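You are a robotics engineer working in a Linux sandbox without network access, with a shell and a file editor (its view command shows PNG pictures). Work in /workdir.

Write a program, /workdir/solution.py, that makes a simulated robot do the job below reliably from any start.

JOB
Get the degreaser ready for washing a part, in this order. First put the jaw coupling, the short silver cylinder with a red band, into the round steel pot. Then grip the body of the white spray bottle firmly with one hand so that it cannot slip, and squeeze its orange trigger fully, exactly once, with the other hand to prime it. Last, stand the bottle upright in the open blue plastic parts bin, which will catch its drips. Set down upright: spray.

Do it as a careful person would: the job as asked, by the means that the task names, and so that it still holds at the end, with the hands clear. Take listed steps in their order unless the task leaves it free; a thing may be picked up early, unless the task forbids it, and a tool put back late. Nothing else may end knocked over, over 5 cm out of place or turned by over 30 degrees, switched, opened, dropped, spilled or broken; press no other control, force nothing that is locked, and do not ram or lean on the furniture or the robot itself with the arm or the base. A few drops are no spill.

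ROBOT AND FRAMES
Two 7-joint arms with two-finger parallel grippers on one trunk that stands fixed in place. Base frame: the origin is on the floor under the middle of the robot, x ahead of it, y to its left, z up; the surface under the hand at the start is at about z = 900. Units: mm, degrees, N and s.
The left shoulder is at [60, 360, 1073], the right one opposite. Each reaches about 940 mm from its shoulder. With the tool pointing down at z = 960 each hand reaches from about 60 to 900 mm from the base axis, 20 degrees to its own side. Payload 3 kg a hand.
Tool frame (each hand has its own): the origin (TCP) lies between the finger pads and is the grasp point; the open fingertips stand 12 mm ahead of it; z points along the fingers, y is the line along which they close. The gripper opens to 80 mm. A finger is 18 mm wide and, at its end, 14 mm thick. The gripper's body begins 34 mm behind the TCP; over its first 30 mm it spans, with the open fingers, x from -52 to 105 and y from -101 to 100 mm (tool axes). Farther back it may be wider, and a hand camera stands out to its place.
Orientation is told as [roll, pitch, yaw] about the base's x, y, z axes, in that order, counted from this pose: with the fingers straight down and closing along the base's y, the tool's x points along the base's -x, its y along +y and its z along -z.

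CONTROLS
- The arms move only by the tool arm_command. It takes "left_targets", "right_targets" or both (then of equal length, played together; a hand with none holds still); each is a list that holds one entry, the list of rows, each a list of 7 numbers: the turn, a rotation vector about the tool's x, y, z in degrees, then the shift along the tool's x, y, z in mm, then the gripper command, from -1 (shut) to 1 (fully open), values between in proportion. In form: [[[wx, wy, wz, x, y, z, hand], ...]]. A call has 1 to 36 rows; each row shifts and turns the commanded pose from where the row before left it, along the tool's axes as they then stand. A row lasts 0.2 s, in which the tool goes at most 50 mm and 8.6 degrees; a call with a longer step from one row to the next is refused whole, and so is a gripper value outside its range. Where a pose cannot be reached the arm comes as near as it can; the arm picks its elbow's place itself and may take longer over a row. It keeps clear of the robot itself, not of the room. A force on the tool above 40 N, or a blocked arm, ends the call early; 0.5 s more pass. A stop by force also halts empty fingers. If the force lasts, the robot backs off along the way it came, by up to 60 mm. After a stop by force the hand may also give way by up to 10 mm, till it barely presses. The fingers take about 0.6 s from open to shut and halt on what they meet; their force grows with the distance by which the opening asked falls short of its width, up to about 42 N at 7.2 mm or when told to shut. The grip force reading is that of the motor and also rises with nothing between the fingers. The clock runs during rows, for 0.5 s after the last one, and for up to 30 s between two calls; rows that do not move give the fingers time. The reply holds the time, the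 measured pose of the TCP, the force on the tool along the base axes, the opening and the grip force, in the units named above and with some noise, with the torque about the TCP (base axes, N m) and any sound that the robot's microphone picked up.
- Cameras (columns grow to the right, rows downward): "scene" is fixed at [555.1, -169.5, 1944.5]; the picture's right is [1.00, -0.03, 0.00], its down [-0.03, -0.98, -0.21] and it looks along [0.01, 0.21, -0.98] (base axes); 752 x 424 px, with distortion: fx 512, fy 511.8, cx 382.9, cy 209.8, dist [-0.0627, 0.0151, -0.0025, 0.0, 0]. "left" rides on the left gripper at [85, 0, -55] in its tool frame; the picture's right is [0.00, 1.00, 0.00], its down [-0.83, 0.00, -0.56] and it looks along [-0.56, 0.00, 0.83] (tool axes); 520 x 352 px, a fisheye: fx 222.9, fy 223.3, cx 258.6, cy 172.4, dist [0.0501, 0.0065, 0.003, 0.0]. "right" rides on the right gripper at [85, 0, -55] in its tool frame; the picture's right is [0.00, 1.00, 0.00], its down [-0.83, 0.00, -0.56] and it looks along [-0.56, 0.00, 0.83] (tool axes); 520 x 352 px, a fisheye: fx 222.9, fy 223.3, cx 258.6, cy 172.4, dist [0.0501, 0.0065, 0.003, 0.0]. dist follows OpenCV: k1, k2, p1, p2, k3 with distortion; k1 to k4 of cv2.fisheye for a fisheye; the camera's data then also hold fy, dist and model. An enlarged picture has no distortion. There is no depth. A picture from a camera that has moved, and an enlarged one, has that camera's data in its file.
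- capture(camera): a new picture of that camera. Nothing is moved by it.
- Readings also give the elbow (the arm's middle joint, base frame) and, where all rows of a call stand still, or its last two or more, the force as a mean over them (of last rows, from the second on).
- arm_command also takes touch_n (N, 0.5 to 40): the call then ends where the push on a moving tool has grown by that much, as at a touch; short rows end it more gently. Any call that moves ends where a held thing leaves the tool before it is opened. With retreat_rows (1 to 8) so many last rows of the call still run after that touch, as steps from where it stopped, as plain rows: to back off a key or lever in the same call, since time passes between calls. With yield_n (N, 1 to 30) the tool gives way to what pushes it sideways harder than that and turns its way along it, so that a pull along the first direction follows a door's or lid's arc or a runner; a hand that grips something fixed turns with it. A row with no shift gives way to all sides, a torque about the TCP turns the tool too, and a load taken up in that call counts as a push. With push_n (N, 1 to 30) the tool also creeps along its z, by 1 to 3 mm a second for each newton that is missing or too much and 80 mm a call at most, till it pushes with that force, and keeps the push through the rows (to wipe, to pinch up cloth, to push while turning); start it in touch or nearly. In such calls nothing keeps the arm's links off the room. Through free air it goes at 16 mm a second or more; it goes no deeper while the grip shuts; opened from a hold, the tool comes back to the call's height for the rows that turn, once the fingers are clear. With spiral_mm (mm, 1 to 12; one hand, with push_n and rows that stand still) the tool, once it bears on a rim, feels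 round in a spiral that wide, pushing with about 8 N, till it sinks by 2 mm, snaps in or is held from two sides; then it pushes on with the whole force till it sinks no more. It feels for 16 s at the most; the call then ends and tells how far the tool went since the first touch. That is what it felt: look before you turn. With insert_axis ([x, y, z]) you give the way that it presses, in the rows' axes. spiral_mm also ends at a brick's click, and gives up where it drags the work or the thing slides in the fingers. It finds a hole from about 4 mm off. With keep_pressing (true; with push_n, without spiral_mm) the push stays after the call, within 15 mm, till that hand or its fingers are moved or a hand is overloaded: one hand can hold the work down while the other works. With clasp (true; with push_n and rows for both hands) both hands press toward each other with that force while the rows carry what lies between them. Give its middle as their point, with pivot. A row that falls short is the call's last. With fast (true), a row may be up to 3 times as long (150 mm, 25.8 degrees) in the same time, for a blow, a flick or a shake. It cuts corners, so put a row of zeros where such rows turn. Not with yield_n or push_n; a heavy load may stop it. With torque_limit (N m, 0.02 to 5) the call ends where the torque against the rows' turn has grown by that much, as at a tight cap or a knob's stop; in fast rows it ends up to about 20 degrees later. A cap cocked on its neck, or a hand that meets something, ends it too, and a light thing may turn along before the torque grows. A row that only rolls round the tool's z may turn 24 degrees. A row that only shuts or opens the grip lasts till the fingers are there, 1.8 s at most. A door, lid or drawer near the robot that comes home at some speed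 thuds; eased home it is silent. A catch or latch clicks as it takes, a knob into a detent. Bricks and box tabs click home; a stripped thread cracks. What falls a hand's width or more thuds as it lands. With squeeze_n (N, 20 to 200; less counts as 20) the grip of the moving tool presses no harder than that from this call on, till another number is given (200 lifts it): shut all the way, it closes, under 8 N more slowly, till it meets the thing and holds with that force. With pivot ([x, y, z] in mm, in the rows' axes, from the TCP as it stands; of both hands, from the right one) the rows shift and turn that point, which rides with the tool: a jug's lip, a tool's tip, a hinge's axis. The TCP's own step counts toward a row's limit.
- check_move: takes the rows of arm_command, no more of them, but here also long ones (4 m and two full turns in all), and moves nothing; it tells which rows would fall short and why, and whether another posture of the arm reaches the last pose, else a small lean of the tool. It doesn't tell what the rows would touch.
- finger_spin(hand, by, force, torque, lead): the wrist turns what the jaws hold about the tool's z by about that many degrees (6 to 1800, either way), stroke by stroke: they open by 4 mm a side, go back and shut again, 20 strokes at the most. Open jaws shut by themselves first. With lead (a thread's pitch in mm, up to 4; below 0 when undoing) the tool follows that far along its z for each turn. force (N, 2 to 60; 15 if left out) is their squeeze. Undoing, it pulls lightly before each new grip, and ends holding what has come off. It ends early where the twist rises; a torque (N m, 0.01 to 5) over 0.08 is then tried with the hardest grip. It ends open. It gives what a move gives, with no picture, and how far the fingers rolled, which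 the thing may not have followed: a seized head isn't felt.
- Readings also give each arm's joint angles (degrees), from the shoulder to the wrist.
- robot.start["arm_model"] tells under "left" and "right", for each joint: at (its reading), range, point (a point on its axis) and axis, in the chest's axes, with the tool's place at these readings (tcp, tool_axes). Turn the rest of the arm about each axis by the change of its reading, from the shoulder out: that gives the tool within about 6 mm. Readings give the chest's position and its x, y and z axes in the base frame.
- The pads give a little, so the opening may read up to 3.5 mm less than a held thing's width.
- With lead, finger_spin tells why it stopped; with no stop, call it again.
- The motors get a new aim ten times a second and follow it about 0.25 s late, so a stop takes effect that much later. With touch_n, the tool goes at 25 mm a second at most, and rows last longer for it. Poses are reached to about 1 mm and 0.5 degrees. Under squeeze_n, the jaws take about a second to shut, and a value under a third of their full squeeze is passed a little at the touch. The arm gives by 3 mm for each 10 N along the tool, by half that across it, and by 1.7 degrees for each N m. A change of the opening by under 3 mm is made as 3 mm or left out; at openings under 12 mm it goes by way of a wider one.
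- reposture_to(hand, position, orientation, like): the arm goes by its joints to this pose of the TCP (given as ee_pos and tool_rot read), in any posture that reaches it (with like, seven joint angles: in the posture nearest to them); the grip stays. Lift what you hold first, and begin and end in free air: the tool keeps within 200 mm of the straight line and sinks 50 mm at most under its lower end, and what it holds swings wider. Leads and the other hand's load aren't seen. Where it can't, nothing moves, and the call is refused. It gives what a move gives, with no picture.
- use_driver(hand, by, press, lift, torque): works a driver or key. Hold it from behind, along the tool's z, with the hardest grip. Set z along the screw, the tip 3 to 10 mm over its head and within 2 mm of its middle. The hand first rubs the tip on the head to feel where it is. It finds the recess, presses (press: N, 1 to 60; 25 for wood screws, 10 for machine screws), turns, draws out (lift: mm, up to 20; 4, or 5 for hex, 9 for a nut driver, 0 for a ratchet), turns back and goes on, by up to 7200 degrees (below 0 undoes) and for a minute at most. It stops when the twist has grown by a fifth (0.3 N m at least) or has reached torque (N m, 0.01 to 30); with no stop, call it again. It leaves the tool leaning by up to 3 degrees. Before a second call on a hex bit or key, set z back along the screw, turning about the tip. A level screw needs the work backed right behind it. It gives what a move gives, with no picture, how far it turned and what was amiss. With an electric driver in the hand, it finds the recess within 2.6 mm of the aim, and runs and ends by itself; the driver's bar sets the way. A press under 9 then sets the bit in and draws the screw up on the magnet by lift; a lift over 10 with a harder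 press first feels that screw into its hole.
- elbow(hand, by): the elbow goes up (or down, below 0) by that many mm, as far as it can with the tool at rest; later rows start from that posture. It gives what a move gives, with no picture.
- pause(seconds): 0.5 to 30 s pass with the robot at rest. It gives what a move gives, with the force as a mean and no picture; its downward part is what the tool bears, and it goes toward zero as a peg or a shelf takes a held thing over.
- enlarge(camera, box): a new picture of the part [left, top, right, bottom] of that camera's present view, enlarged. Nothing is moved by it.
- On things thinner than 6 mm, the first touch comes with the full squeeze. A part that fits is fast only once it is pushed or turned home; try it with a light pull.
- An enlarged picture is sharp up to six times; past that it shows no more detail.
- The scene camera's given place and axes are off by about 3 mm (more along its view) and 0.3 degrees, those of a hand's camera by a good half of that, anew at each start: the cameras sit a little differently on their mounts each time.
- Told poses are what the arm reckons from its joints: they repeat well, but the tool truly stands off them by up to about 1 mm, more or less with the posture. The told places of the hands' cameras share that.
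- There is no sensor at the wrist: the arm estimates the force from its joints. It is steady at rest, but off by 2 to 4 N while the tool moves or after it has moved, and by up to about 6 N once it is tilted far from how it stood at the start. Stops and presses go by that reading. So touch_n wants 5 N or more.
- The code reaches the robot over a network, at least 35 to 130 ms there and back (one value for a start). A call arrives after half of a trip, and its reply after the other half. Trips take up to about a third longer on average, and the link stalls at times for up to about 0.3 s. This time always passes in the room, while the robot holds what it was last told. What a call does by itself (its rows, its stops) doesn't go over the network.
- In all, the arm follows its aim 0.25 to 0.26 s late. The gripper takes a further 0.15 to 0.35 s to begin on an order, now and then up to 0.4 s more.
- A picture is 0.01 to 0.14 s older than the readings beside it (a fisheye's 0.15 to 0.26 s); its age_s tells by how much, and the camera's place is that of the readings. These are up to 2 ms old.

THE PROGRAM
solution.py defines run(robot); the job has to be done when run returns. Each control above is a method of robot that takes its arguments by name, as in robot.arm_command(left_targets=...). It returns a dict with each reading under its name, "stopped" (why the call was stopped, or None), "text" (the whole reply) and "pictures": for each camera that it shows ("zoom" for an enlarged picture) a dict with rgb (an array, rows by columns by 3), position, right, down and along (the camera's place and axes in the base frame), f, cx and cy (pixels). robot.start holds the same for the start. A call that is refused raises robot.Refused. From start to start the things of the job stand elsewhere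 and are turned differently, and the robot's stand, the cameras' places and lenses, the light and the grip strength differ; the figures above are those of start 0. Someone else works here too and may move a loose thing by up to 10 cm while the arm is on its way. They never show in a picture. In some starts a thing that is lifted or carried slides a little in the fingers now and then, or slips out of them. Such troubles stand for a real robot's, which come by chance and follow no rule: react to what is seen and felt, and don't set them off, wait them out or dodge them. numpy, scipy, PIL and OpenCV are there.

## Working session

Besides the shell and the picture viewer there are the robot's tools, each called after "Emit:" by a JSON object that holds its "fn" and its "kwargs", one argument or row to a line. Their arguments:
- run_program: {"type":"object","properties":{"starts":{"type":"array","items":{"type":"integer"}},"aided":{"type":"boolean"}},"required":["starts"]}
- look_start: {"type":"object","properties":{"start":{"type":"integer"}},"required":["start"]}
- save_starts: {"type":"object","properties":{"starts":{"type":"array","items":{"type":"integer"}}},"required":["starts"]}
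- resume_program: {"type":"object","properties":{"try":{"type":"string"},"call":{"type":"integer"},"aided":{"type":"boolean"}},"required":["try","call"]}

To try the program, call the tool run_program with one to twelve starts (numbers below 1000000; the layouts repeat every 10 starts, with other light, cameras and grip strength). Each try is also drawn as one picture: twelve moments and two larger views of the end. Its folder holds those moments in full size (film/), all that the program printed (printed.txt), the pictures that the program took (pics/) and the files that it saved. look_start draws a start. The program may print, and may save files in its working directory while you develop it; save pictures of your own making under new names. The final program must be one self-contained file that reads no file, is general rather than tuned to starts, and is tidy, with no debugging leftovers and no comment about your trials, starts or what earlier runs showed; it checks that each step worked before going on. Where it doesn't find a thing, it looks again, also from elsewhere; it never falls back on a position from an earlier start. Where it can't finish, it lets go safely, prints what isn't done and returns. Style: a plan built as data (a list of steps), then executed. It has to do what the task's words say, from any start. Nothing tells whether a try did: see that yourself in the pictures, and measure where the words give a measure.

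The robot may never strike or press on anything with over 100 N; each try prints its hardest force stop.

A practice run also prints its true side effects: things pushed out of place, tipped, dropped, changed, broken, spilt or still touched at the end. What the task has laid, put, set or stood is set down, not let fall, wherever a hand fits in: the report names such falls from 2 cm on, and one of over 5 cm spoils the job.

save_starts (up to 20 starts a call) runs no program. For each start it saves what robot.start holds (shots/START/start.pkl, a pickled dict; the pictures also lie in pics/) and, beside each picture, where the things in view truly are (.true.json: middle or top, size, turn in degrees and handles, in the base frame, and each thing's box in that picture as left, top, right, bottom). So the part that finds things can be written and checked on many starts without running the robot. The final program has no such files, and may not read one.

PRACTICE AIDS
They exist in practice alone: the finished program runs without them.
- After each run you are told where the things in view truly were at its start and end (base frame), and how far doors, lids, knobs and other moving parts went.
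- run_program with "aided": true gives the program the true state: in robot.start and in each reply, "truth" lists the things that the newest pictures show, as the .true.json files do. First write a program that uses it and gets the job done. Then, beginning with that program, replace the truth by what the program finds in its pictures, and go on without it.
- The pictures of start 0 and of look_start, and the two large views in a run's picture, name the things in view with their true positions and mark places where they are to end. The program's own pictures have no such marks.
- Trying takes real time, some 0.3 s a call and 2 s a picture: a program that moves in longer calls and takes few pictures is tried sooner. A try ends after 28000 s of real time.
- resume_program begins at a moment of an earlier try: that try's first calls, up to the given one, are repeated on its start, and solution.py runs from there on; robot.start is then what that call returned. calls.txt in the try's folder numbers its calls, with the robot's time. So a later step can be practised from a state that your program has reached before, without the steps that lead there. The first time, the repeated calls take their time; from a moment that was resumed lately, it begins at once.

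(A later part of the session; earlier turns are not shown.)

```bash
cd /workdir; cat src/20_arm.py src/30_hand.py src/40_planner.py
```

```text
# --------------------------------------------------------------------------------------------
# Foreseeing what a move of an arm does
# --------------------------------------------------------------------------------------------

MIN_GAP = 10.0  # least room that a planned move leaves round the arm
MIN_SLACK = 5.0  # least angle that it leaves before a joint's end
OVERHEAD = 150.0  # a plain way to a pose comes down on it from this high
CLUTTER_HEIGHT = 45.0  # allowed for whatever else lies on the bench

# Upright blocks with round corners: (u of the middle, half length, half width, rounding, foot, top)
BLOCKS = {
    "coupling": [(0, 0, 0, COUPLING_RADIUS, 0, COUPLING_HEIGHT)],
    "pot": [(0, 0, 0, POT_RADIUS, 0, POT_HEIGHT)],
    "bin": [(0, BIN_HALF_LENGTH, BIN_HALF_WIDTH, 0, 0, BIN_HEIGHT)],
    "bottle": [(0, 27, 3, 26, 0, 125), (0, 20, 0, 22, 125, 165), (0, 3, 0, 19, 165, 226),
               (9, 49, 12, 0, 226, 270), (39, 9, 7, 0, 200, 226)],
}

# Balls (x, y, z, radius) that cover the hand and the last link, in the tool's axes
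HAND_BALLS = np.array(
    [(0, y, z, 24) for y in (-82, -50, -17, 17, 50, 82) for z in (-55, -93)]
    + [(0, side * 47, 2, 12) for side in (-1, 1)] + [(0, side * 58, -20, 13) for side in (-1, 1)]
    + [(-40, 0, -64, 25), (91, 0, -67, 22), (50, 0, -84, 20), (0, 68, -132, 30), (0, -65, -112, 18),
       (0, 0, -135, 46), (0, 0, -175, 48), (0, 0, -215, 52), (0, 0, -255, 48)], float)
# Balls that cover a thing that is carried, in its own frame
LOAD_BALLS = {
    "coupling": np.array([(0, 0, 26, 34)], float),
    "bottle": np.array([(u, 0, z, 33) for u in (-24, 24) for z in (27, 85)]
                       + [(0, 0, 145, 35), (-15, 0, 248, 30), (32, 0, 245, 32)], float),
}


def thing_gap(name, place, points):
    """Distance from points to a thing."""
    offset = points - place[..., :3]
    u = abs((offset * unit(place[..., 3])).sum(-1)[..., None] - [b[0] for b in BLOCKS[name]])
    v = abs((offset * unit(place[..., 3] + 90.0)).sum(-1))[..., None]
    _, length, width, rounding, foot, top = np.array(BLOCKS[name], float).T
    level = np.hypot(np.maximum(u - length, 0), np.maximum(v - width, 0)) - rounding
    upright = np.maximum(foot - offset[..., 2:], offset[..., 2:] - top)
    return np.hypot(np.maximum(level, 0), np.maximum(upright, 0)).min(-1)


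def on_tool(balls, tcp, tool):
    """Balls that ride with the tool, in the base frame, for each of its positions and axes."""
    centres = balls[:, :3] @ tool.transpose(0, 2, 1) + tcp[:, None]
    return np.dstack([centres, np.broadcast_to(balls[:, 3], centres.shape[:2])])


class Bench:
    """What a move has to keep clear of: the bench, the things, the clutter and the other arm."""

    CELL = 5.0

    def __init__(self, things, room, arm_balls=None):
        self.things, self.room, self.arm_balls = things, room, arm_balls

    @classmethod
    def mapped(cls, things, views):
        """Clutter is assumed wherever no view shows bare wood and no known thing stands."""
        grid = plane_grid(BENCH_X, BENCH_Y, TABLE_Z, cls.CELL)
        bare = np.max([view.tones(grid)["wood"] for view in views], 0) > 0.5
        for name, place in things.items():
            bare |= thing_gap(name, place, grid) < 22.0
        clutter = cv2.morphologyEx((~bare).astype(np.uint8), cv2.MORPH_OPEN, np.ones((2, 2)))
        return cls(things, cls.CELL * cv2.distanceTransform(1 - clutter, cv2.DIST_L2, 5))

    def without(self, *names):
        return Bench({n: p for n, p in self.things.items() if n not in names},
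                     self.room, self.arm_balls)

    def with_thing(self, name, place):
        return Bench({**self.things, name: place}, self.room, self.arm_balls)

    def with_arm(self, balls):
        return Bench(self.things, self.room, balls)

    def cases(self, chosen):
        """The bench for some of many cases, where the other arm stands differently in each."""
        if self.arm_balls is None or len(self.arm_balls) == 1:
            return self
        return self.with_arm(self.arm_balls[chosen])

    def clutter_room(self, points):
        """Level distance to the nearest clutter; none is left outside the map."""
        column = np.round((points[..., 0] - BENCH_X[0]) / self.CELL).astype(int)
        row = np.round((points[..., 1] - BENCH_Y[0]) / self.CELL).astype(int)
        rows, columns = self.room.shape
        inside = (row >= 0) & (row < rows) & (column >= 0) & (column < columns)
        return self.room[row.clip(0, rows - 1), column.clip(0, columns - 1)] * inside

    def floor_room(self, points):
        """Level distance from points on the bench to the nearest thing of any kind."""
        return np.min([self.clutter_room(points)]
                      + [thing_gap(name, place, points) for name, place in self.things.items()], 0)

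    def gap(self, balls, table=True):
        """The least room round each set of balls (sets by balls by 4)."""
        points, height = balls[..., :3], balls[..., 2] - TABLE_Z
        gap = np.hypot(self.clutter_room(points), np.maximum(height - CLUTTER_HEIGHT, 0))
        if table:
            gap = np.minimum(gap, height)
        for name, place in self.things.items():
            gap = np.minimum(gap, thing_gap(name, place, points))
        if self.arm_balls is not None:
            other, radii = self.arm_balls[..., :3].transpose(0, 2, 1), self.arm_balls[:, None, :, 3]
            squared = (points ** 2).sum(-1)[..., None] + (other ** 2).sum(1)[:, None] - 2 * points @ other
            gap = np.minimum(gap, (np.sqrt(abs(squared)) - radii).min(-1))
        return (gap - balls[..., 3]).min(-1)


class Arm:
    """An arm's kinematics, for many moves at once. The arm takes the least joint motion."""

    def __init__(self, model, chest_position, chest_axes):
        chest = np.array(chest_axes, float)
        self.rest = np.radians(model["at"])
        self.limits = np.radians(model["range"]).T
        self.points = np.array(model["point"]) @ chest + chest_position
        self.axes = np.array(model["axis"]) @ chest
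        self.axes /= np.linalg.norm(self.axes, axis=1, keepdims=True)
        self.crosses = [np.cross(np.eye(3), axis) for axis in self.axes]
        self.tcp = np.array(model["tcp"]) @ chest + chest_position
        self.tool = Rotation.from_matrix((np.array(model["tool_axes"]) @ chest).T).as_matrix()
        self.shoulder = self.points[1]

    def forward(self, joints):
        """The TCP, the tool's axes, and each joint's point and axis."""
        turn, shift = np.tile(np.eye(3), (len(joints), 1, 1)), np.zeros((len(joints), 3))
        points, axes = [], []
        for i, cross in enumerate(self.crosses):
            points.append(turn @ self.points[i] + shift)
            axes.append(turn @ self.axes[i])
            angle = (joints[:, i] - self.rest[i])[:, None, None]
            turn = turn @ (np.eye(3) + np.sin(angle) * cross + (1 - np.cos(angle)) * (cross @ cross))
            shift = points[-1] - turn @ self.points[i]
        return turn @ self.tcp + shift, turn @ self.tool, np.stack(points, 1), np.stack(axes, 1)

    def _cover(self, tcp, tool, points, axes):
        upper, elbow, wrist, side = points[:, 2], points[:, 3], points[:, 4], axes[:, 5]
        back = axes[:, 4] * np.sign(((elbow - wrist) * axes[:, 4]).sum(-1))[:, None]
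        flange = tcp - 207.0 * tool[..., 2]
        links = [(upper, 75), (elbow, 80), (wrist + 330 * back, 65), (wrist + 260 * back, 60),
                 (wrist + 195 * back + 45 * side, 55), (wrist + 130 * back + 75 * side, 42),
                 (wrist + 65 * back + 80 * side, 45), (wrist + 75 * side, 58), (wrist, 60),
                 ((wrist + flange) / 2, 55)]
        links = np.stack([np.column_stack([c, np.full(len(c), r)]) for c, r in links], 1)
        return np.concatenate([links, on_tool(HAND_BALLS, tcp, tool)], 1)

    def balls(self, joints):
        """Balls that cover the arm in each of the postures."""
        return self._cover(*self.forward(np.atleast_2d(joints)))

    def _gap(self, state, bench, load):
        gap = bench.gap(self._cover(*state))
        if load is not None:
            gap = np.minimum(gap, bench.gap(on_tool(load, *state[:2]), table=False))
        return gap

    def _strain(self, joints):
        """A cost for postures near a joint's end or near full stretch, and the least slack."""
        slack = np.degrees(np.minimum(joints - self.limits[0], self.limits[1] - joints))
        slack[:, 3] = np.minimum(slack[:, 3], np.degrees(joints[:, 3]) - 32.0)
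        return 2 * (ramp(slack, 30.0, MIN_SLACK) ** 2).sum(1), slack.min(1)

    def trace(self, joints, start, moves, margin=0.0):
        """Follow straight moves, each (poses, bench, load), for many cases at once.

        Gives the joints at the end and a cost, which is infinite where the moves can't be made.
        An arm that starts too near to something may move, as long as it gets no nearer.
        """
        start, *goals = np.broadcast_arrays(np.atleast_2d(start), *[move[0] for move in moves])
        joints = np.array(np.broadcast_to(joints, (len(start), 7)))
        cost = np.zeros(len(start))
        for goal, (_, bench, load) in zip(goals, moves):
            alive = np.isfinite(cost)
            if alive.any():
                joints[alive], more = self._follow(joints[alive], start[alive], goal[alive],
                                                   bench.cases(alive), load, margin)
                cost[alive] += more
            start = goal
        return joints, cost

    def _follow(self, joints, start, goal, bench, load, margin):
        span = np.maximum(np.linalg.norm((goal - start)[:, :3], axis=1),
                          4.0 * abs(goal - start)[:, 3:].max(1))
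        steps = int(np.clip(span.max() / 25.0, 2, 22))
        cost, state = span / 300.0, self.forward(joints)
        least_gap = np.minimum(MIN_GAP + margin, self._gap(state, bench, load) - 0.5)
        least_slack = np.minimum(MIN_SLACK + margin, self._strain(joints)[1] - 0.5)
        for share in np.append(np.arange(1, steps + 1) / steps, 1.0):
            aim = start + share * (goal - start)
            tcp, tool, points, axes = state
            twist = np.cross(tool, tool_axes(aim[:, 3], aim[:, 4]), axis=1).sum(2) / 2
            error = np.hstack([(aim[:, :3] - tcp) / 1000.0, twist])
            jacobian = np.dstack([np.cross(axes, tcp[:, None] - points) / 1000.0, axes])
            square = jacobian.transpose(0, 2, 1) @ jacobian + 1e-5 * np.eye(6)
            change = (jacobian @ np.linalg.solve(square, error[..., None]))[..., 0]
            joints = joints + change.clip(-0.5, 0.5)
            state = self.forward(joints)
            gap, (strain, slack) = self._gap(state, bench, load), self._strain(joints)
            cost += 0.15 * abs(change).sum(1) + (strain + 4 * ramp(gap, 60.0, MIN_GAP) ** 2) / steps
            lurches = abs(change).max(1) > 0.1 + 0.012 * span / steps
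            cost[lurches | (gap < least_gap) | (slack < least_slack)] = np.inf
        cost[np.linalg.norm(state[0] - goal[:, :3], axis=1) > 3.0] = np.inf
        return joints, cost

    def route(self, joints, start, goal, bench, load=None, then=()):
        """Waypoints of a clear way to a pose, after which the moves `then` work too; or None.

        With a load, the way keeps the goal's tilt and height.
        """
        random = np.random.default_rng(0)
        for count in (100, 600):
            shares = np.stack([random.uniform(0, 0.5, count), random.uniform(0.5, 1, count)])
            detours = random.uniform([-240, -240, 0, -30, -10], [120, 240, 260, 30, 40],
                                     (2, count, 5)) * random.uniform(0, 1, (count, 1))
            ways = start + shares[..., None] * (goal - start) + detours
            ways[:, 0] = [start + (goal - start) / 3, goal - (goal - start) / 3]
            ways[:, 1], ways[:, 2] = raised(goal, OVERHEAD), raised(start, OVERHEAD)
            ways[:, 3:9] = [[start], [goal]]
            ways[:, 3:9, 2] = np.maximum(ways[:, 3:9, 2], TABLE_Z + np.linspace(200, 460, 6))
            ways[..., 4] = np.minimum(ways[..., 4], 90.0)
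            if load is not None:
                ways[..., 2], ways[..., 4] = goal[2], goal[4]
            _, cost = self.trace(joints, start, [(pose, bench, load) for pose in (*ways, goal)] + list(then))
            best = int(np.argmin(cost))
            if np.isfinite(cost[best]):
                return [goal] if best == 0 else [*ways[:, best], goal]
        return None


# --------------------------------------------------------------------------------------------
# Driving a hand
# --------------------------------------------------------------------------------------------

FAST, LOADED, SLOW, CREEP = 44.0, 26.0, 14.0, 4.0  # longest step of a row
WIDE_OPEN = 80.0
ROWS_PER_CALL = 36


class Setback(Exception):
    """A step went otherwise than planned. The job goes on from a new look at the bench."""


class Hand:
    """One arm with its gripper."""

    def __init__(self, robot, name):
        start = robot.start
        self.robot, self.name, self.reading = robot, name, start
        self.arm = Arm(start["arm_model"][name], start["chest position"], start["chest axes"])
        self.side = 1.0 if name == "left" else -1.0
        self.parking = np.array([300.0, self.side * 430.0, 1290.0, 0.0, 90.0])
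        self.grip_order = 1.0

    def _read(self, what):
        return np.array(self.reading[f"{self.name}_{what}"], float)

    @property
    def joints(self):
        return np.radians(self._read("joint angles"))

    @property
    def width(self):
        return float(self._read("grip_width"))

    @property
    def squeeze(self):
        return float(self._read("grasp_force"))

    @property
    def axes(self):
        turn = Rotation.from_euler("xyz", self._read("tool_rot"), degrees=True).as_matrix()
        return turn * [-1.0, 1.0, -1.0]

    @property
    def pose(self):
        _, y, z = self.axes.T
        heading = np.degrees(np.arctan2(-y[0], y[1]))
        return poses(self._read("ee_pos"), heading, np.degrees(np.arctan2(-z[2], z @ unit(heading))))

    def _send(self, rows, **options):
        """Play rows; gives the reason if they were stopped."""
        rows = [[*map(float, row), self.grip_order] for row in rows]
        for first in range(0, len(rows), ROWS_PER_CALL):
            targets = {f"{self.name}_targets": [rows[first:first + ROWS_PER_CALL]]}
            self.reading = self.robot.arm_command(**targets, **options)
            if self.reading["stopped"]:
                return self.reading["stopped"]
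        return None

    def _rows(self, goal, step):
        """Rows along the straight way to a pose, eased in and out."""
        start, axes = self.pose, self.axes
        span = max(np.linalg.norm((goal - start)[:3]), 6.0 * np.linalg.norm((goal - start)[3:]))
        count = int(np.pi / 2 * span / step) + 1
        rows, at = [], start
        for share in np.sin(np.pi / 2 * np.arange(1, count + 1) / count) ** 2:
            pose = start + share * (goal - start)
            turned = tool_axes(pose[3], pose[4])
            rows.append([*Rotation.from_matrix(axes.T @ turned).as_rotvec(degrees=True),
                         *(pose - at)[:3] @ axes])
            at, axes = pose, turned
        return rows

    def move(self, goal, step=FAST):
        """Go straight to a pose through free air."""
        if np.linalg.norm(goal - self.pose) < 0.8:
            return
        stopped = self._send(self._rows(goal, step))
        if stopped:
            raise Setback(f"the {self.name} hand was {stopped}")
        if np.linalg.norm(goal - self.pose) > 12.0:
            raise Setback(f"the {self.name} hand fell short of a pose")

    def feel(self, goal, force):
        """Go gently toward a pose till something is touched. Gives the distance that is left."""
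        self._send(self._rows(goal, CREEP), touch_n=force)
        return float(np.linalg.norm((goal - self.pose)[:3]))

    def open_to(self, width):
        self.grip_order = float(np.clip(2.0 * width / WIDE_OPEN - 1.0, -1.0, 1.0))
        for _ in range(3):
            if abs(self.width - width) < 1.0:
                break
            self._send(np.zeros((3, 6)))

    def shut(self):
        """Shut the fingers with full force. Gives the width of what they hold."""
        self.grip_order = -1.0
        self._send(np.zeros((6, 6)))
        return self.width

    def settle(self):
        self.reading = self.robot.pause(seconds=0.5)


# --------------------------------------------------------------------------------------------
# Choosing hands, grips and places
# --------------------------------------------------------------------------------------------

# Where the pads' middle goes in the thing's frame, and the hand's heading against the thing's yaw
Grip = namedtuple("Grip", "u z turn tilt")
Carry = namedtuple("Carry", "thing hand grip source target container")
Prime = namedtuple("Prime", "holder hold squeezer squeeze")

CARRYING_GRIPS = {
    "coupling": [Grip(0, 53, 0, tilt) for tilt in (90, 75)],
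    "bottle": [Grip(0, 190, side * turn, tilt)
               for side in (-1, 1) for turn, tilt in ((85, 10), (70, 15), (75, 20), (50, 10))],
}
BODY_GRIPS = [Grip(-27, 98, 0, 30)]
TRIGGER_GRIPS = [Grip(15.5, 205.5, side * 90, 15) for side in (-1, 1)]
CONTAINER = {"coupling": "pot", "bottle": "bin"}
STANDOFF = 110.0  # from where a hand goes straight in
CARRY_COST = 12.0
PLANNING_MARGIN = 3.0
PAD_MIDDLE = 3.0  # ahead of the TCP


def grip_pose(place, grip):
    heading = wrap(place[..., 3] + grip.turn)
    fingers = tool_axes(heading, np.full_like(heading, grip.tilt))[..., 2]
    pads = place[..., :3] + grip.u * unit(place[..., 3]) + [0.0, 0.0, grip.z]
    return poses(pads - PAD_MIDDLE * fingers, heading, grip.tilt)


def load_balls(name, grip):
    """Balls that cover a gripped thing, in the tool's axes."""
    pose, balls = grip_pose(np.zeros(4), grip), LOAD_BALLS[name]
    return np.column_stack([(balls[:, :3] - pose[:3]) @ tool_axes(pose[3], pose[4]), balls[:, 3]])


def turned_about(points, yaws):
    """Places at each of the points with each of the yaws."""
    return np.array([(*point[:3], yaw) for point in points for yaw in yaws], float).reshape(-1, 4)


def places_inside(name, container):
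    """The ways in which a thing may stand in its container."""
    if name == "coupling":
        return turned_about([container[:3] + [0, 0, POT_FLOOR]], range(-120, 121, 15))
    return turned_about([container[:3] + [0, 0, BIN_FLOOR]],
                        [container[3] + end + skew for end in (0, 180) for skew in range(-36, 37, 12)])


def reach(hand, targets, bench, last_bench):
    """The joints and the cost with which a parked hand gets to each pose by the plain way."""
    joints, cost = np.zeros((len(targets), 7)), np.full(len(targets), np.inf)
    offset = targets[:, :3] - hand.arm.shoulder
    outward = np.degrees(np.arctan2(offset[:, 1], offset[:, 0]))
    likely = (abs(wrap(targets[:, 3] - outward)) < 110.0) & (np.linalg.norm(offset, axis=1) < 1000.0)
    before, bench = backed(targets[likely], STANDOFF), bench.cases(likely)
    joints[likely], cost[likely] = hand.arm.trace(
        hand.joints, hand.pose, [(raised(before, OVERHEAD), bench, None), (before, bench, None),
                                 (targets[likely], last_bench.cases(likely), None)], PLANNING_MARGIN)
    return joints, cost


class Relay:
    """The carries that can bring a thing from where it is, over free spots, into its container."""

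    def __init__(self, name, hands, bench):
        self.name, self.hands, self.bench = name, hands, bench.without(name)
        now, round_thing = bench.things[name], name == "coupling"
        sources = turned_about([now], range(-120, 121, 15) if round_thing else [now[3]])
        spots = plane_grid((480, 860), (-330, 340), TABLE_Z, 45.0).reshape(-1, 3)
        spots = turned_about(spots[self.bench.floor_room(spots) > 80.0],
                             range(-90, 91, 45) if round_thing else range(-180, 180, 20))
        goals = places_inside(name, bench.things[CONTAINER[name]])
        self.places = np.vstack([sources, spots, goals])
        number = np.arange(len(self.places))
        self.is_source, self.is_goal = number < len(sources), number >= len(sources) + len(spots)
        self.links = [self._links(hand, grip) for hand in hands for grip in CARRYING_GRIPS[name]]

    def _links(self, hand, grip):
        """The places that a hand can serve with a grip, and the cost of each carry between them."""
        targets = grip_pose(self.places, grip)
        inside = self.bench.without("pot") if self.name == "coupling" else self.bench
        joints, cost = map(np.concatenate, zip(
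            reach(hand, targets[~self.is_goal], self.bench, self.bench),
            reach(hand, targets[self.is_goal], self.bench, inside)))
        served = np.flatnonzero(np.isfinite(cost))
        swing = abs(joints[served, None] - joints[served])
        costs = CARRY_COST + cost[served, None] + cost[served] + 0.5 * swing.sum(-1)
        costs[swing.max(-1, initial=0.0) > 2.4] = np.inf
        return hand, grip, served, costs

    def spread(self, ending):
        """The cost from each place on, given the cost of ending up at each."""
        ahead = ending.copy()
        for _ in range(3):
            for _, _, served, costs in self.links:
                onward = (costs + ahead[served]).min(1, initial=np.inf)
                ahead[served] = np.minimum(ahead[served], onward)
        return ahead

    def to_container(self):
        return self.spread(np.where(self.is_goal, 0.0, np.inf))

    def first_carries(self, ahead):
        """The carries from the present place that leave least to do, cheapest first."""
        options = []
        for hand, grip, served, costs in self.links:
            sources = self.is_source[served]
            total = costs[sources][:, ~sources] + ahead[served[~sources]]
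            for best in np.argsort(total, axis=None)[:4]:
                i, j = np.unravel_index(best, total.shape)
                source, target = served[sources][i], served[~sources][j]
                container = CONTAINER[self.name] if self.is_goal[target] else None
                options.append((total[i, j], Carry(self.name, hand, grip, self.places[source],
                                                   self.places[target], container)))
        return [carry for cost, carry in sorted(options, key=lambda option: option[0]) if cost < np.inf]

    def primings(self):
        """For each place, the cost of priming the bottle there, and the way to do it."""
        least, ways = np.full(len(self.places), np.inf), [None] * len(self.places)
        for holder, squeezer in (self.hands, self.hands[::-1]):
            for hold in BODY_GRIPS:
                joints, cost = reach(holder, grip_pose(self.places, hold), self.bench, self.bench)
                held = np.flatnonzero(np.isfinite(cost) & ~self.is_goal)
                bench = self.bench.with_arm(holder.arm.balls(joints[held]))
                for squeeze in TRIGGER_GRIPS:
                    _, more = reach(squeezer, grip_pose(self.places[held], squeeze), bench, bench)
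                    for i, total in zip(held, cost[held] + more):
                        if total < least[i]:
                            least[i], ways[i] = total, Prime(holder, hold, squeezer, squeeze)
        return least, ways
```

```bash
cd /workdir; cat src/50_job.py src/60_plan.py; cat dev/wrap.py; cat build.sh
```

```text
# --------------------------------------------------------------------------------------------
# Doing the work
# --------------------------------------------------------------------------------------------

LOOKOUTS = [(520.0, 200.0, 1330.0, -20.0, 90.0), (640.0, 400.0, 1310.0, 10.0, 90.0)]  # left; mirrored
LOOK_FROM = {"coupling": (STANDOFF, 45.0), "bottle": (STANDOFF, 75.0, 45.0, 20.0)}
LIFTS = {"coupling": (105.0, 300.0), "bottle": (22.0, 65.0, 112.0)}

# Openings that the gripper reads on each thing, and that it is given
COUPLING_WIDTHS, COUPLING_SEATED = (33.0, 58.0), 44.0  # over the latter it may twist out
NECK_WIDTHS, NECK_ENTRY, NECK_LOOSE = (24.0, 37.0), 58.0, 41.0
BODY_WIDTHS, FIRM = (46.0, 62.0), 25.0
TRIGGER_HOME_WIDTHS = (42.0, 53.5)  # from the collar's back to the fully drawn trigger
UNDER_TRIGGER = 7.0  # the fingers go round the neck this much lower than they grip
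TOUCH, SET_DOWN = 8.0, 6.0


def within(value, limits):
    return limits[0] <= value <= limits[1]


class Job:
    """The robot's hands, what it knows of the bench, and its skills."""

    def __init__(self, robot):
        self.robot = robot
        self.hands = [Hand(robot, "left"), Hand(robot, "right")]
        self.bench = None
        self.potted = self.squeezed = self.primed = False
        self.depth = {}  # how far each hand has gone in from its standoff, in the order of going in
        self.loose = {}  # the opening with which each of these lets go
        self.carrier = None

    # ---- Looking ----

    def view(self, camera):
        return View(self.robot.capture(camera=camera)["pictures"][camera])

    def all_views(self):
        self.hands[0].settle()
        return {camera: self.view(camera) for camera in ("scene", "left", "right")}

    def sharpen(self, name, matches, views):
        """Measure a thing again in enlarged pictures."""
        cameras, sharp = {view: camera for camera, view in views.items()}, []
        for view, _, place in (match for match in matches if match[0] in cameras):
            pixels = view.project(placed(THINGS[name].outline, place))
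            middle, half = (pixels.min(0) + pixels.max(0)) / 2, 0.7 * np.ptp(pixels, axis=0).max()
            box = np.clip([middle - half, middle + half], 0, view.rgb.shape[1::-1]).astype(int)
            if np.ptp(box, axis=0).min() > 20:
                reply = self.robot.enlarge(camera=cameras[view], box=box.ravel().tolist())
                zoom = View(reply["pictures"]["zoom"], view.wood)
                sharp.append((zoom, *THINGS[name].measure(zoom, THINGS[name].confirm(zoom, place)[1])))
        return [match for match in sharp if match[1] > FAINT] or matches

    def survey(self):
        """Take both hands out of the way and find the things and the free room."""
        for hand in self.hands:
            self.park(hand)
        views = self.all_views()
        seen = list(views.values())
        found = {name: identify(name, seen) for name in THINGS if name != "coupling" or not self.potted}
        if found["bottle"]:
            found["bottle"] = self.sharpen("bottle", found["bottle"], views)
        for lookout in LOOKOUTS:
            for hand in self.hands:
                if not all(found.values()):
                    hand.move(np.array(lookout) * [1, hand.side, 1, hand.side, 1])
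                    hand.settle()
                    seen.append(self.view(hand.name))
                    hand.move(hand.parking)
                    found = {name: matches or identify(name, seen) for name, matches in found.items()}
        missing = [name for name, matches in found.items() if not matches]
        if missing:
            raise Setback("not found: " + ", ".join(missing))
        self.bench = Bench.mapped({name: mean_place(matches) for name, matches in found.items()}, seen)

    def look_for_changes(self, *names):
        """Look round the things' last places without moving. Tells whether any has been moved."""
        views, moved = list(self.all_views().values()), False
        for name in names:
            last = self.bench.things[name]
            matches = identify(name, views, last)
            if matches and apart(mean_place(matches), last) > 20.0:
                self.bench.things[name], moved = mean_place(matches), True
        return moved

    def track(self, hand, name):
        """Measure a thing's place with the hand's camera. Tells whether it is still there."""
        hand.settle()
        view, thing, last = self.view(hand.name), THINGS[name], self.bench.things[name]
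        score, place = thing.measure(view, last)
        if score < FAINT:
            score, place = thing.measure(view, thing.confirm(view, last)[1])
        if score >= FAINT:
            self.bench.things[name] = place
        return score >= FAINT

    # ---- Going about ----

    def obstacles(self, hand):
        other = next(h for h in self.hands if h is not hand)
        return self.bench.with_arm(other.arm.balls(other.joints))

    def park(self, hand):
        if np.linalg.norm(hand.pose - hand.parking) < 15.0:
            return
        way = self.bench and hand.arm.route(hand.joints, hand.pose, hand.parking, self.obstacles(hand))
        for pose in way or [raised(hand.pose, max(hand.parking[2] - hand.pose[2], 0.0)), hand.parking]:
            hand.move(pose)

    def reach_for(self, hand, name, grip, opening, yaw=None):
        """Bring open fingers round a thing, looking at it again and again on the way in."""
        def target():
            place = self.bench.things[name]
            return grip_pose(place if yaw is None else np.append(place[:3], yaw), grip)

        obstacles = self.obstacles(hand)
        way = hand.arm.route(hand.joints, hand.pose, backed(target(), STANDOFF), obstacles,
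                             then=[(target(), obstacles.without(name), None)])
        if way is None:
            raise Setback(f"no clear way to the {name}")
        hand.open_to(opening)
        for pose in way:
            hand.move(pose)
        self.loose[hand] = opening
        for standoff in (*LOOK_FROM[name], 0.0):
            self.depth[hand] = STANDOFF - standoff
            if standoff > 0:
                hand.move(backed(target(), standoff), SLOW)
            elif hand.feel(target(), TOUCH) > 4.0:
                raise Setback(f"touched something on the way to the {name}")
            if not self.track(hand, name):
                raise Setback(f"the {name} is no longer where it was")
        if np.linalg.norm((target() - hand.pose)[:3]) > 12.0:
            raise Setback(f"the {name} has shifted")
        hand.move(target(), CREEP)

    def withdraw(self):
        """Set down whatever is carried, let go, and draw the hands back, the last one first."""
        hand, self.carrier = self.carrier, None
        if hand is not None and hand.width > 20.0:
            hand.feel(raised(hand.pose, -300.0), SET_DOWN)
        while self.depth:
            hand, depth = self.depth.popitem()
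            hand.open_to(self.loose.pop(hand))
            hand.move(backed(hand.pose, depth), SLOW)

    # ---- Carrying ----

    def take_coupling(self, carry):
        hand = carry.hand
        self.reach_for(hand, "coupling", carry.grip, WIDE_OPEN, yaw=carry.source[3])
        if hand.shut() > COUPLING_SEATED:
            turned = hand.pose + np.outer([40, -40, 30, -30], [0, 0, 0, 1, 0])
            clear = self.obstacles(hand).without("coupling")
            _, cost = hand.arm.trace(hand.joints, hand.pose,
                                     [(turned, clear, None), (backed(turned, STANDOFF), clear, None)])
            if np.isfinite(cost.min()):
                hand.open_to(72.0)
                hand.move(turned[np.argmin(cost + [0, 0, 1, 1])], LOADED)
                hand.shut()
        if not within(hand.width, COUPLING_WIDTHS):
            raise Setback("the coupling isn't between the fingers")
        self.loose[hand] = hand.width + 4.0

    def take_bottle(self, carry):
        hand, grip = carry.hand, carry.grip
        self.reach_for(hand, "bottle", grip._replace(z=grip.z - UNDER_TRIGGER), NECK_ENTRY)
        self.loose[hand] = NECK_LOOSE
        hand.open_to(NECK_LOOSE)
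        hand.move(raised(hand.pose, UNDER_TRIGGER), CREEP)
        if not within(hand.shut(), NECK_WIDTHS):
            raise Setback("the bottle's neck isn't between the fingers")

    def ferry(self, carry, target):
        """Take the held thing over a place, no higher than need be. Tells whether there was a way."""
        hand, name = carry.hand, carry.thing
        obstacles, load = self.obstacles(hand).without(name), load_balls(name, carry.grip)
        down = grip_pose(target, carry.grip)
        inside = obstacles.without("pot") if carry.container == "pot" else obstacles
        for lift in LIFTS[name]:
            over = raised(down, lift)
            up = raised(hand.pose, over[2] - hand.pose[2])
            joints, cost = hand.arm.trace(hand.joints, hand.pose, [(up, obstacles, load)])
            hanging = on_tool(load, over[None, :3], tool_axes(over[None, 3], over[None, 4]))
            if np.isfinite(cost[0]) and obstacles.gap(hanging, table=False)[0] > MIN_GAP:
                way = hand.arm.route(joints, up, over, obstacles, load,
                                     then=[(down, inside, None), (backed(down, STANDOFF), inside, None)])
                if way is not None:
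                    hand.move(up, SLOW)
                    for pose in way:
                        hand.move(pose, LOADED)
                    if hand.width < 20.0:
                        raise Setback(f"the {name} has slipped out")
                    return True
        return False

    def lower_into_pot(self, carry, target):
        """Tells whether the coupling is down in the pot; if not, it is still held above."""
        hand, start = carry.hand, carry.hand.pose

        def seat():
            return grip_pose(np.append(self.bench.things["pot"][:2], target[2:]), carry.grip)

        if self.track(hand, "pot"):
            hand.move(raised(seat(), POT_HEIGHT + 4.0), SLOW)
            if self.track(hand, "pot"):
                hand.move(raised(seat(), POT_HEIGHT + 2.0), CREEP)
                wide = max(hand.width - 38.0, 0.0)
                left = hand.feel(raised(seat(), 3.0 + wide), SET_DOWN)
                if left < 15.0 and self.track(hand, "pot") and apart(hand.pose, seat()) < 8.0:
                    return True
        hand.move(raised(hand.pose, start[2] - hand.pose[2]), SLOW)
        return False

    def lower(self, carry, target):
        """Tells whether the held thing stands on its place; if not, it is still held above."""
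        hand, start = carry.hand, carry.hand.pose
        down = grip_pose(target, carry.grip)
        if hand.feel(raised(down, -8.0), SET_DOWN) < 30.0:
            return True
        hand.move(start, SLOW)
        return False

    def deliver(self, carry):
        """Follow the container if it is moved. Tells whether the thing has been stood on its target."""
        if carry.container is None:
            return self.ferry(carry, carry.target) and self.lower(carry, carry.target)
        offset = carry.target - self.planned[carry.container] * [1, 1, 0, 0]
        for _ in range(3):
            target = offset + self.bench.things[carry.container] * [1, 1, 0, 0]
            if not self.ferry(carry, target):
                return False
            if carry.container == "pot":
                if self.lower_into_pot(carry, target):
                    return True
                self.look_for_changes("pot")
            elif not self.look_for_changes("bin") and self.lower(carry, target):
                return True
        return False

    def carry(self, carry):
        hand, name = carry.hand, carry.thing
        self.planned = dict(self.bench.things)
        (self.take_coupling if name == "coupling" else self.take_bottle)(carry)
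        self.carrier = hand
        source = np.append(self.bench.things[name][:3], hand.pose[3] - carry.grip.turn)
        delivered = self.deliver(carry)
        if not delivered:
            back = carry._replace(target=source, container=None)
            if not self.deliver(back):
                raise Setback(f"found no place to set the {name} down")
        if hand.width < 20.0:
            raise Setback(f"the {name} has slipped out")
        self.carrier = None
        foot = grip_pose(np.array([0, 0, 0, hand.pose[3] - carry.grip.turn]), carry.grip)
        self.bench.things[name] = np.array([*(hand.pose - foot)[:2], (carry.target if delivered else source)[2],
                                            wrap(hand.pose[3] - carry.grip.turn)])
        self.withdraw()
        if not self.track(hand, name):
            raise Setback(f"the {name} doesn't stand where it was set down")
        if delivered and carry.container == "pot":
            self.potted = self.track(hand, "pot") and apart(self.bench.things["pot"], self.bench.things[name]) < 20.0

    # ---- Priming ----

    def prime(self, way):
        holder, squeezer = way.holder, way.squeezer
        self.reach_for(holder, "bottle", way.hold, WIDE_OPEN)
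        if not within(holder.shut(), BODY_WIDTHS) or holder.squeeze < FIRM:
            raise Setback("the bottle's body isn't held firmly")
        self.reach_for(squeezer, "bottle", way.squeeze, WIDE_OPEN)
        holder.settle()
        if not within(holder.width, BODY_WIDTHS) or holder.squeeze < FIRM:
            raise Setback("the bottle's body is no longer held firmly")
        middle = squeezer.pose
        squeezer.move(grip_pose(self.bench.things["bottle"], way.squeeze._replace(u=12.5)), CREEP)
        self.squeezed = True
        if squeezer.shut() > TRIGGER_HOME_WIDTHS[1]:
            squeezer.shut()
        self.primed = within(squeezer.width, TRIGGER_HOME_WIDTHS)
        self.squeezed = squeezer.width >= TRIGGER_HOME_WIDTHS[0]
        squeezer.open_to(WIDE_OPEN)
        squeezer.move(middle, CREEP)
        self.withdraw()


# --------------------------------------------------------------------------------------------
# The plan
# --------------------------------------------------------------------------------------------

def first(options):
    if not options:
        raise Setback("found no way to reach the things")
    return options[0]


def priming_costs(relay):
    """For each place, the cost of priming the bottle there and going on to the bin; and the ways."""
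    cost, ways = relay.primings()
    return cost + np.minimum(relay.to_container(), 10 * CARRY_COST), ways


def next_for_coupling(job):
    """Carry the coupling on; where the bottle is in the way, that is stood aside first."""
    relay = Relay("coupling", job.hands, job.bench)
    carries = relay.first_carries(relay.to_container())
    if not carries:
        relay = Relay("bottle", job.hands, job.bench)
        room = np.minimum(*(apart(relay.places, job.bench.things[name]) for name in ("coupling", "pot")))
        ahead = relay.spread(priming_costs(relay)[0]) + 4 * CARRY_COST * ramp(room, 280.0, 130.0)
        carries = relay.first_carries(np.where(relay.is_goal, np.inf, ahead))
    return first(carries)


def next_for_priming(job):
    """Prime the bottle where it stands, or first stand it where both hands get at it."""
    if job.squeezed:
        raise Setback("the trigger didn't go fully home, and may not be squeezed again")
    relay = Relay("bottle", job.hands, job.bench)
    cost, ways = priming_costs(relay)
    ahead = relay.spread(cost)
    if np.isfinite(cost[0]) and cost[0] <= ahead[0]:
        return ways[0]
    return first(relay.first_carries(np.where(relay.is_goal, np.inf, ahead)))


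def next_for_bin(job):
    relay = Relay("bottle", job.hands, job.bench)
    return first(relay.first_carries(relay.to_container()))


def bottle_in_bin(job):
    bottle, parts_bin = job.bench.things["bottle"], job.bench.things["bin"]
    offset = bottle[:3] - parts_bin[:3]
    return (abs(offset @ unit(parts_bin[3])) < BIN_HALF_LENGTH - 35.0
            and abs(offset @ unit(parts_bin[3] + 90.0)) < BIN_HALF_WIDTH - 25.0)


Step = namedtuple("Step", "aim is_done next_action")

PLAN = [
    Step("put the jaw coupling into the pot", lambda job: job.potted, next_for_coupling),
    Step("hold the bottle and squeeze its trigger once", lambda job: job.primed, next_for_priming),
    Step("stand the bottle in the bin", bottle_in_bin, next_for_bin),
]
SKILLS = {Carry: Job.carry, Prime: Job.prime}
MOST_ROUNDS, MOST_SETBACKS = 24, 10


def recover(job):
    """Let go of everything and note what has moved, so that the hands can leave safely."""
    try:
        job.withdraw()
        if job.bench is not None:
            job.look_for_changes(*job.bench.things)
    except Setback as setback:
        print("While letting go:", setback)


def run(robot):
    job, steps, setbacks = Job(robot), list(PLAN), 0
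    for _ in range(MOST_ROUNDS):
        try:
            job.survey()
            while steps and steps[0].is_done(job):
                print("Done:", steps.pop(0).aim)
            if not steps:
                return
            action = steps[0].next_action(job)
            SKILLS[type(action)](job, action)
        except (Setback, robot.Refused) as setback:
            print("Setback:", setback)
            recover(job)
            setbacks += 1
            if setbacks > MOST_SETBACKS:
                break
    for step in steps:
        print("Not done:", step.aim)


# ======== development logging only ========
import time as _time, pickle as _pickle, builtins as _b, traceback as _tb
_log=open('log.txt','w',buffering=1); _T={}; _now=[0.0]; _n=[0]
def L(*a): _b.print(f'[{_n[0]:3d} {_now[0]:5.0f}]',*a,file=_log)
def print(*a): L('PRINT',*a); _b.print(*a)
_NAMES={'jaw coupling':'coupling','oil pot':'pot','degreaser spray':'bottle','blue parts bin':'bin'}
def _truth(r):
    for t in r.get('truth') or []:
        n=_NAMES.get(t['name'])
        if t['name']=='degreaser spray trigger': _T['trigger']=t['now']
        if not n: continue
        c=t.get('centre',t.get('top')); z=t['foot_top_z'][0] if 'foot_top_z' in t else 900.
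        p=np.array([c[0],c[1],z,t['yaw']],float)
        if n=='bottle': p[3]=(p[3]+360)%360-180; p[:2]-=3.0*unit(p[3])[:2]
        if n=='bin': p[3]=wrap(p[3]-90)
        _T[n]=p; _T[n+'_tilt']=t.get('tilt',0)
def _err(n,p):
    if n not in _T: return ''
    e=p-_T[n]; e[3]=wrap(e[3]) if n in('bottle','bin') else 0
    return f'err {np.round(e,1).tolist()} tilt {_T[n+"_tilt"]}'
class _Robot:
    def __init__(s,r): s._r=r; s.start=r.start; s.Refused=r.Refused; s.pics=[]; _truth(r.start)
    def __getattr__(s,k):
        def f(**kw):
            _n[0]+=1; r=getattr(s._r,k)(**kw); _now[0]=r.get('time_s',_now[0]); _truth(r)
            if r.get('stopped') and 'as much as was asked' not in r['stopped']: L('STOP',r['stopped'])
            for line in r['text'].splitlines():
                if line.startswith('heard'): L(line)
            if r.get('pictures'): s.pics.append((_n[0],k,kw,r['pictures'],dict(_T)))
            return r
        return f
def _patch(cls,name,after):
    f=getattr(cls,name)
    def g(self,*a,**k):
        t=_time.process_time(); r=f(self,*a,**k); after(self,r,_time.process_time()-t,*a,**k); return r
    setattr(cls,name,g)
_patch(Job,'survey',lambda s,r,t: [L('survey',n,np.round(p).tolist(),_err(n,p)) for n,p in s.bench.things.items()]+[L('  cpu',round(t,1),'joints',[np.round(np.degrees(h.joints)).tolist() for h in s.hands])])
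_patch(Job,'track',lambda s,r,t,h,n,*a: L('track',h.name,n,r,np.round(s.bench.things[n]).tolist(),_err(n,s.bench.things[n]),'tcp z',h.pose[2]))
_patch(Job,'look_for_changes',lambda s,r,t,*ns: L('changes',r,[(n,_err(n,s.bench.things[n])) for n in ns]))
_patch(Hand,'shut',lambda s,r,t: L('shut',s.name,r,s.squeeze))
_patch(Hand,'feel',lambda s,r,t,goal,force: L('feel',s.name,'left',round(r,1),'z',s.pose[2],'w',s.width,s.reading[s.name+'_force']))
class _Free:
    def cases(s,c): return s
    def gap(s,b,table=True): return np.full(len(b),999.)
_mv=Hand.move
def _move(self,goal,step=FAST):
    far=np.linalg.norm(goal-self.pose)>60
    if far: j,c=self.arm.trace(self.joints,self.pose,[(goal,_Free(),None)]); 
    try: _mv(self,goal,step)
    finally:
        if far: L('move',self.name,np.round(goal).tolist(),'off',round(float(np.linalg.norm(goal-self.pose)),1),'dq',np.round(np.degrees(abs(self.joints-j[0]).max())),'w',self.width)
Hand.move=_move
def _say(a):
    if isinstance(a,Carry): return f'CARRY {a.thing} {a.hand.name} {tuple(a.grip)} {np.round(a.source).tolist()} -> {np.round(a.target).tolist()} {a.container}'
    return f'PRIME holder {a.holder.name} {tuple(a.hold)} squeeze {tuple(a.squeeze)}'
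for _k,_f in list(SKILLS.items()):
    SKILLS[_k]=lambda job,a,_f=_f:(L(_say(a)),_f(job,a))
_run=run
def run(robot):
    r=_Robot(robot)
    try: _run(r)
    except Exception: L(_tb.format_exc()); raise
    finally:
        for p in r.pics:
            for pic in p[3].values(): pic['rgb']=cv2.imencode('.png',pic['rgb'])[1]
        _pickle.dump(r.pics,open('pics.pkl','wb'))
#!/bin/bash
# build.sh [dev]
cd /workdir; cat src/*.py > solution.py; [ "$1" = dev ] && cat dev/wrap.py >> solution.py; python -m py_compile solution.py; wc -l solution.py
```

```bash
cd /workdir; cat dev/util.py dev/t_plan.py dev/grips.py; ls dev runs
```

```text
import json,pickle,glob,os,sys,time
import numpy as np, cv2
def load(*parts):
    g={}
    src=''.join(open(p).read() for p in sorted(glob.glob('/workdir/src/*.py')) if not parts or os.path.basename(p)[:2] in parts)
    open('/tmp/cat_src.py','w').write(src)
    exec(compile(src,'/tmp/cat_src.py','exec'),g); return g
NAMES={'jaw coupling':'coupling','oil pot':'pot','degreaser spray':'bottle','blue parts bin':'bin'}
def places(things):
    out={}
    for t in things:
        n=NAMES.get(t['name'])
        if not n: continue
        c=t.get('centre',t.get('top')); z=t['foot_top_z'][0] if 'foot_top_z' in t else 900.
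        p=np.array([c[0],c[1],z,t['yaw']],float)
        if n=='bottle':
            p[3]=(p[3]+360)%360-180; p[:2]-=3.0*np.array([np.cos(np.radians(p[3])),np.sin(np.radians(p[3]))])
        if n=='bin': p[3]=(p[3]-90+180)%360-180
        out[n]=p
    return out
def shot(i):
    d=pickle.load(open(f'/workdir/shots/{i}/start.pkl','rb')); T=[]
    for c in ['scene','left','right']: T+=json.load(open(f'/workdir/shots/{i}/pics/000_{c}.true.json'))['things']
    return d,places(T)
import sys; sys.path.insert(0,'dev')
from util import *
g=load(); globals().update(g)
class R: pass
def fake(i):
    d,T=shot(i); r=R(); r.start=d; job=Job(r)
    job.bench=Bench.mapped(T,[View(p) for p in d['pictures'].values()])
    # the start pictures are partly hidden by the arms: use true clutter instead
    th=[]
    for c in ['scene','left','right']: th+=json.load(open(f'/workdir/shots/{i}/pics/000_{c}.true.json'))['things']
    grid=plane_grid(BENCH_X,BENCH_Y,TABLE_Z,5.0); cl=np.zeros(grid.shape[:2],np.uint8)
    for t in th:
        if t['name'] not in NAMES and 'trigger' not in t['name'] and 'centre' in t: cl[apart(grid,t['centre'])<42]=1
    cl[grid[...,1]>390]=1
    job.bench.room=5*cv2.distanceTransform(1-cl,cv2.DIST_L2,5)
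    for h in job.hands:
        empty=Bench({},job.bench.room*0+999)
        j,c=h.arm.trace(h.joints,h.pose,[(raised(h.pose,max(1290-h.pose[2],0)),empty,None),(h.parking,empty,None)])
        h.reading=dict(d); h.reading[h.name+'_joint angles']=np.degrees(j[0]); h.reading[h.name+'_ee_pos']=h.parking[:3]
    return job
def say(a):
    if type(a).__name__=='Carry': return f'carry {a.thing} {a.hand.name} turn {a.grip.turn} tilt {a.grip.tilt} {np.round(a.source)} -> {np.round(a.target)} {a.container}'
    return f'prime holder {a.holder.name} {a.hold} squeeze turn {a.squeeze.turn}'
if __name__=='__main__':
  for i in map(int,sys.argv[1:]):
    job=fake(i); print('== start',i,{k:np.round(v).tolist() for k,v in job.bench.things.items()})
    steps=list(PLAN)
    for n in range(8):
        while steps and steps[0].is_done(job): steps.pop(0)
        if not steps: break
        t=time.time()
        try: a=steps[0].next_action(job)
        except Setback as e: print('  ',e); break
        print('  ',say(a),round(time.time()-t,1),'s')
        if type(a).__name__=='Carry':
            job.bench.things[a.thing]=a.target
            if a.container=='pot': job.potted=True; del job.bench.things['coupling']
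        else: job.primed=True
import sys; sys.path.insert(0,'dev')
from util import *
g=load('00','10'); globals().update(g)
from scipy.spatial import ConvexHull
rng=np.random.default_rng(0)
def surf(p,n):
    h=ConvexHull(p); T=p[h.simplices]; A=np.linalg.norm(np.cross(T[:,1]-T[:,0],T[:,2]-T[:,0]),axis=1)
    i=rng.choice(len(T),n,p=A/A.sum()); w=rng.dirichlet([.6]*3,n); return np.vstack([(T[i]*w[...,None]).sum(1),p])
B=[surf(np.array(p,float),1500) for _,p in BOTTLE_PARTS]; lab=np.concatenate([[i]*len(b) for i,b in enumerate(B)]); B=np.vstack(B)
nm=['body','sh1','sh2','neck','collar','stem','head','tail','nozzle','trigU','trigL']
def boxd(P,lo,hi):
    lo=np.array(lo,float);hi=np.array(hi,float); q=np.maximum(lo-P,P-hi); return np.linalg.norm(np.maximum(q,0),axis=1)+np.minimum(q.max(1),0)
def gaps(pose,w,back=(0,)):
    R=tool_axes(pose[3],pose[4]); out={}
    for b in back:
        P=(B-pose[:3])@R+[0,0,b]; Pa=P.copy(); Pa[:,1]=abs(Pa[:,1])
        parts={'palm':boxd(P,(-20,-101,-50),(20,101,-34)),'body':boxd(P,(-31,-101,-112),(31,101,-50)),'box':boxd(P,(-53,-17,-83),(-30,17,-46)),'cam':np.linalg.norm(P-[91,0,-67],axis=1)-22,
           'pad':boxd(Pa,(-9,w/2,-6),(9,w/2+14,12)),'fing':np.minimum(boxd(Pa,(-10,w/2+9,-15),(10,w/2+20,-6)),boxd(Pa,(-10.5,w/2+12,-34),(10.5,w/2+26,-15)))}
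        for k,d in parts.items():
            i=d.argmin()
            if k not in out or d[i]<out[k][0]: out[k]=(d[i],nm[lab[i]])
    return ' '.join(f'{k} {v[0]:.0f}({v[1]})' for k,v in out.items())
def P(u,z,h,t,short=3): return backed(poses([u,0,z],h,t),short)
bk=range(0,80,8)
for t in (10,20):
  for a in (-25,-15,0,15,30,45,60):
    print('neck t',t,'a',a,'| in:',gaps(P(0,183,90-a,t),58,bk),'\n                 | up:',gaps(P(0,191,90-a,t),40))
for t in (10,15,20): print('trig',t,gaps(P(15.5,207,90,t),80,bk))
for t in (25,30,35):
  for z,u in((80,-30),(90,-27),(100,-24),(110,-20)): print('body',t,z,u,gaps(P(u,z,0,t,0),80,bk))
dev:
col.py
e1.py
e2.py
e3.py
e4.py
e5.py
grips.py
kin0.py
lib0.py
quiet.py
rect.py
show.py
t_balls.py
t_close.py
t_coarse.py
t_map.py
t_plan.py
t_pot.py
util.py
wrap.py

runs:
002_start3
003_start0
004_start0
005_start9
006_start9
007_start0
007_start10
007_start19
007_start4
007_start5
007_start9
008_start0
008_start19
008_start4
008_start9
009_start1
009_start8
```

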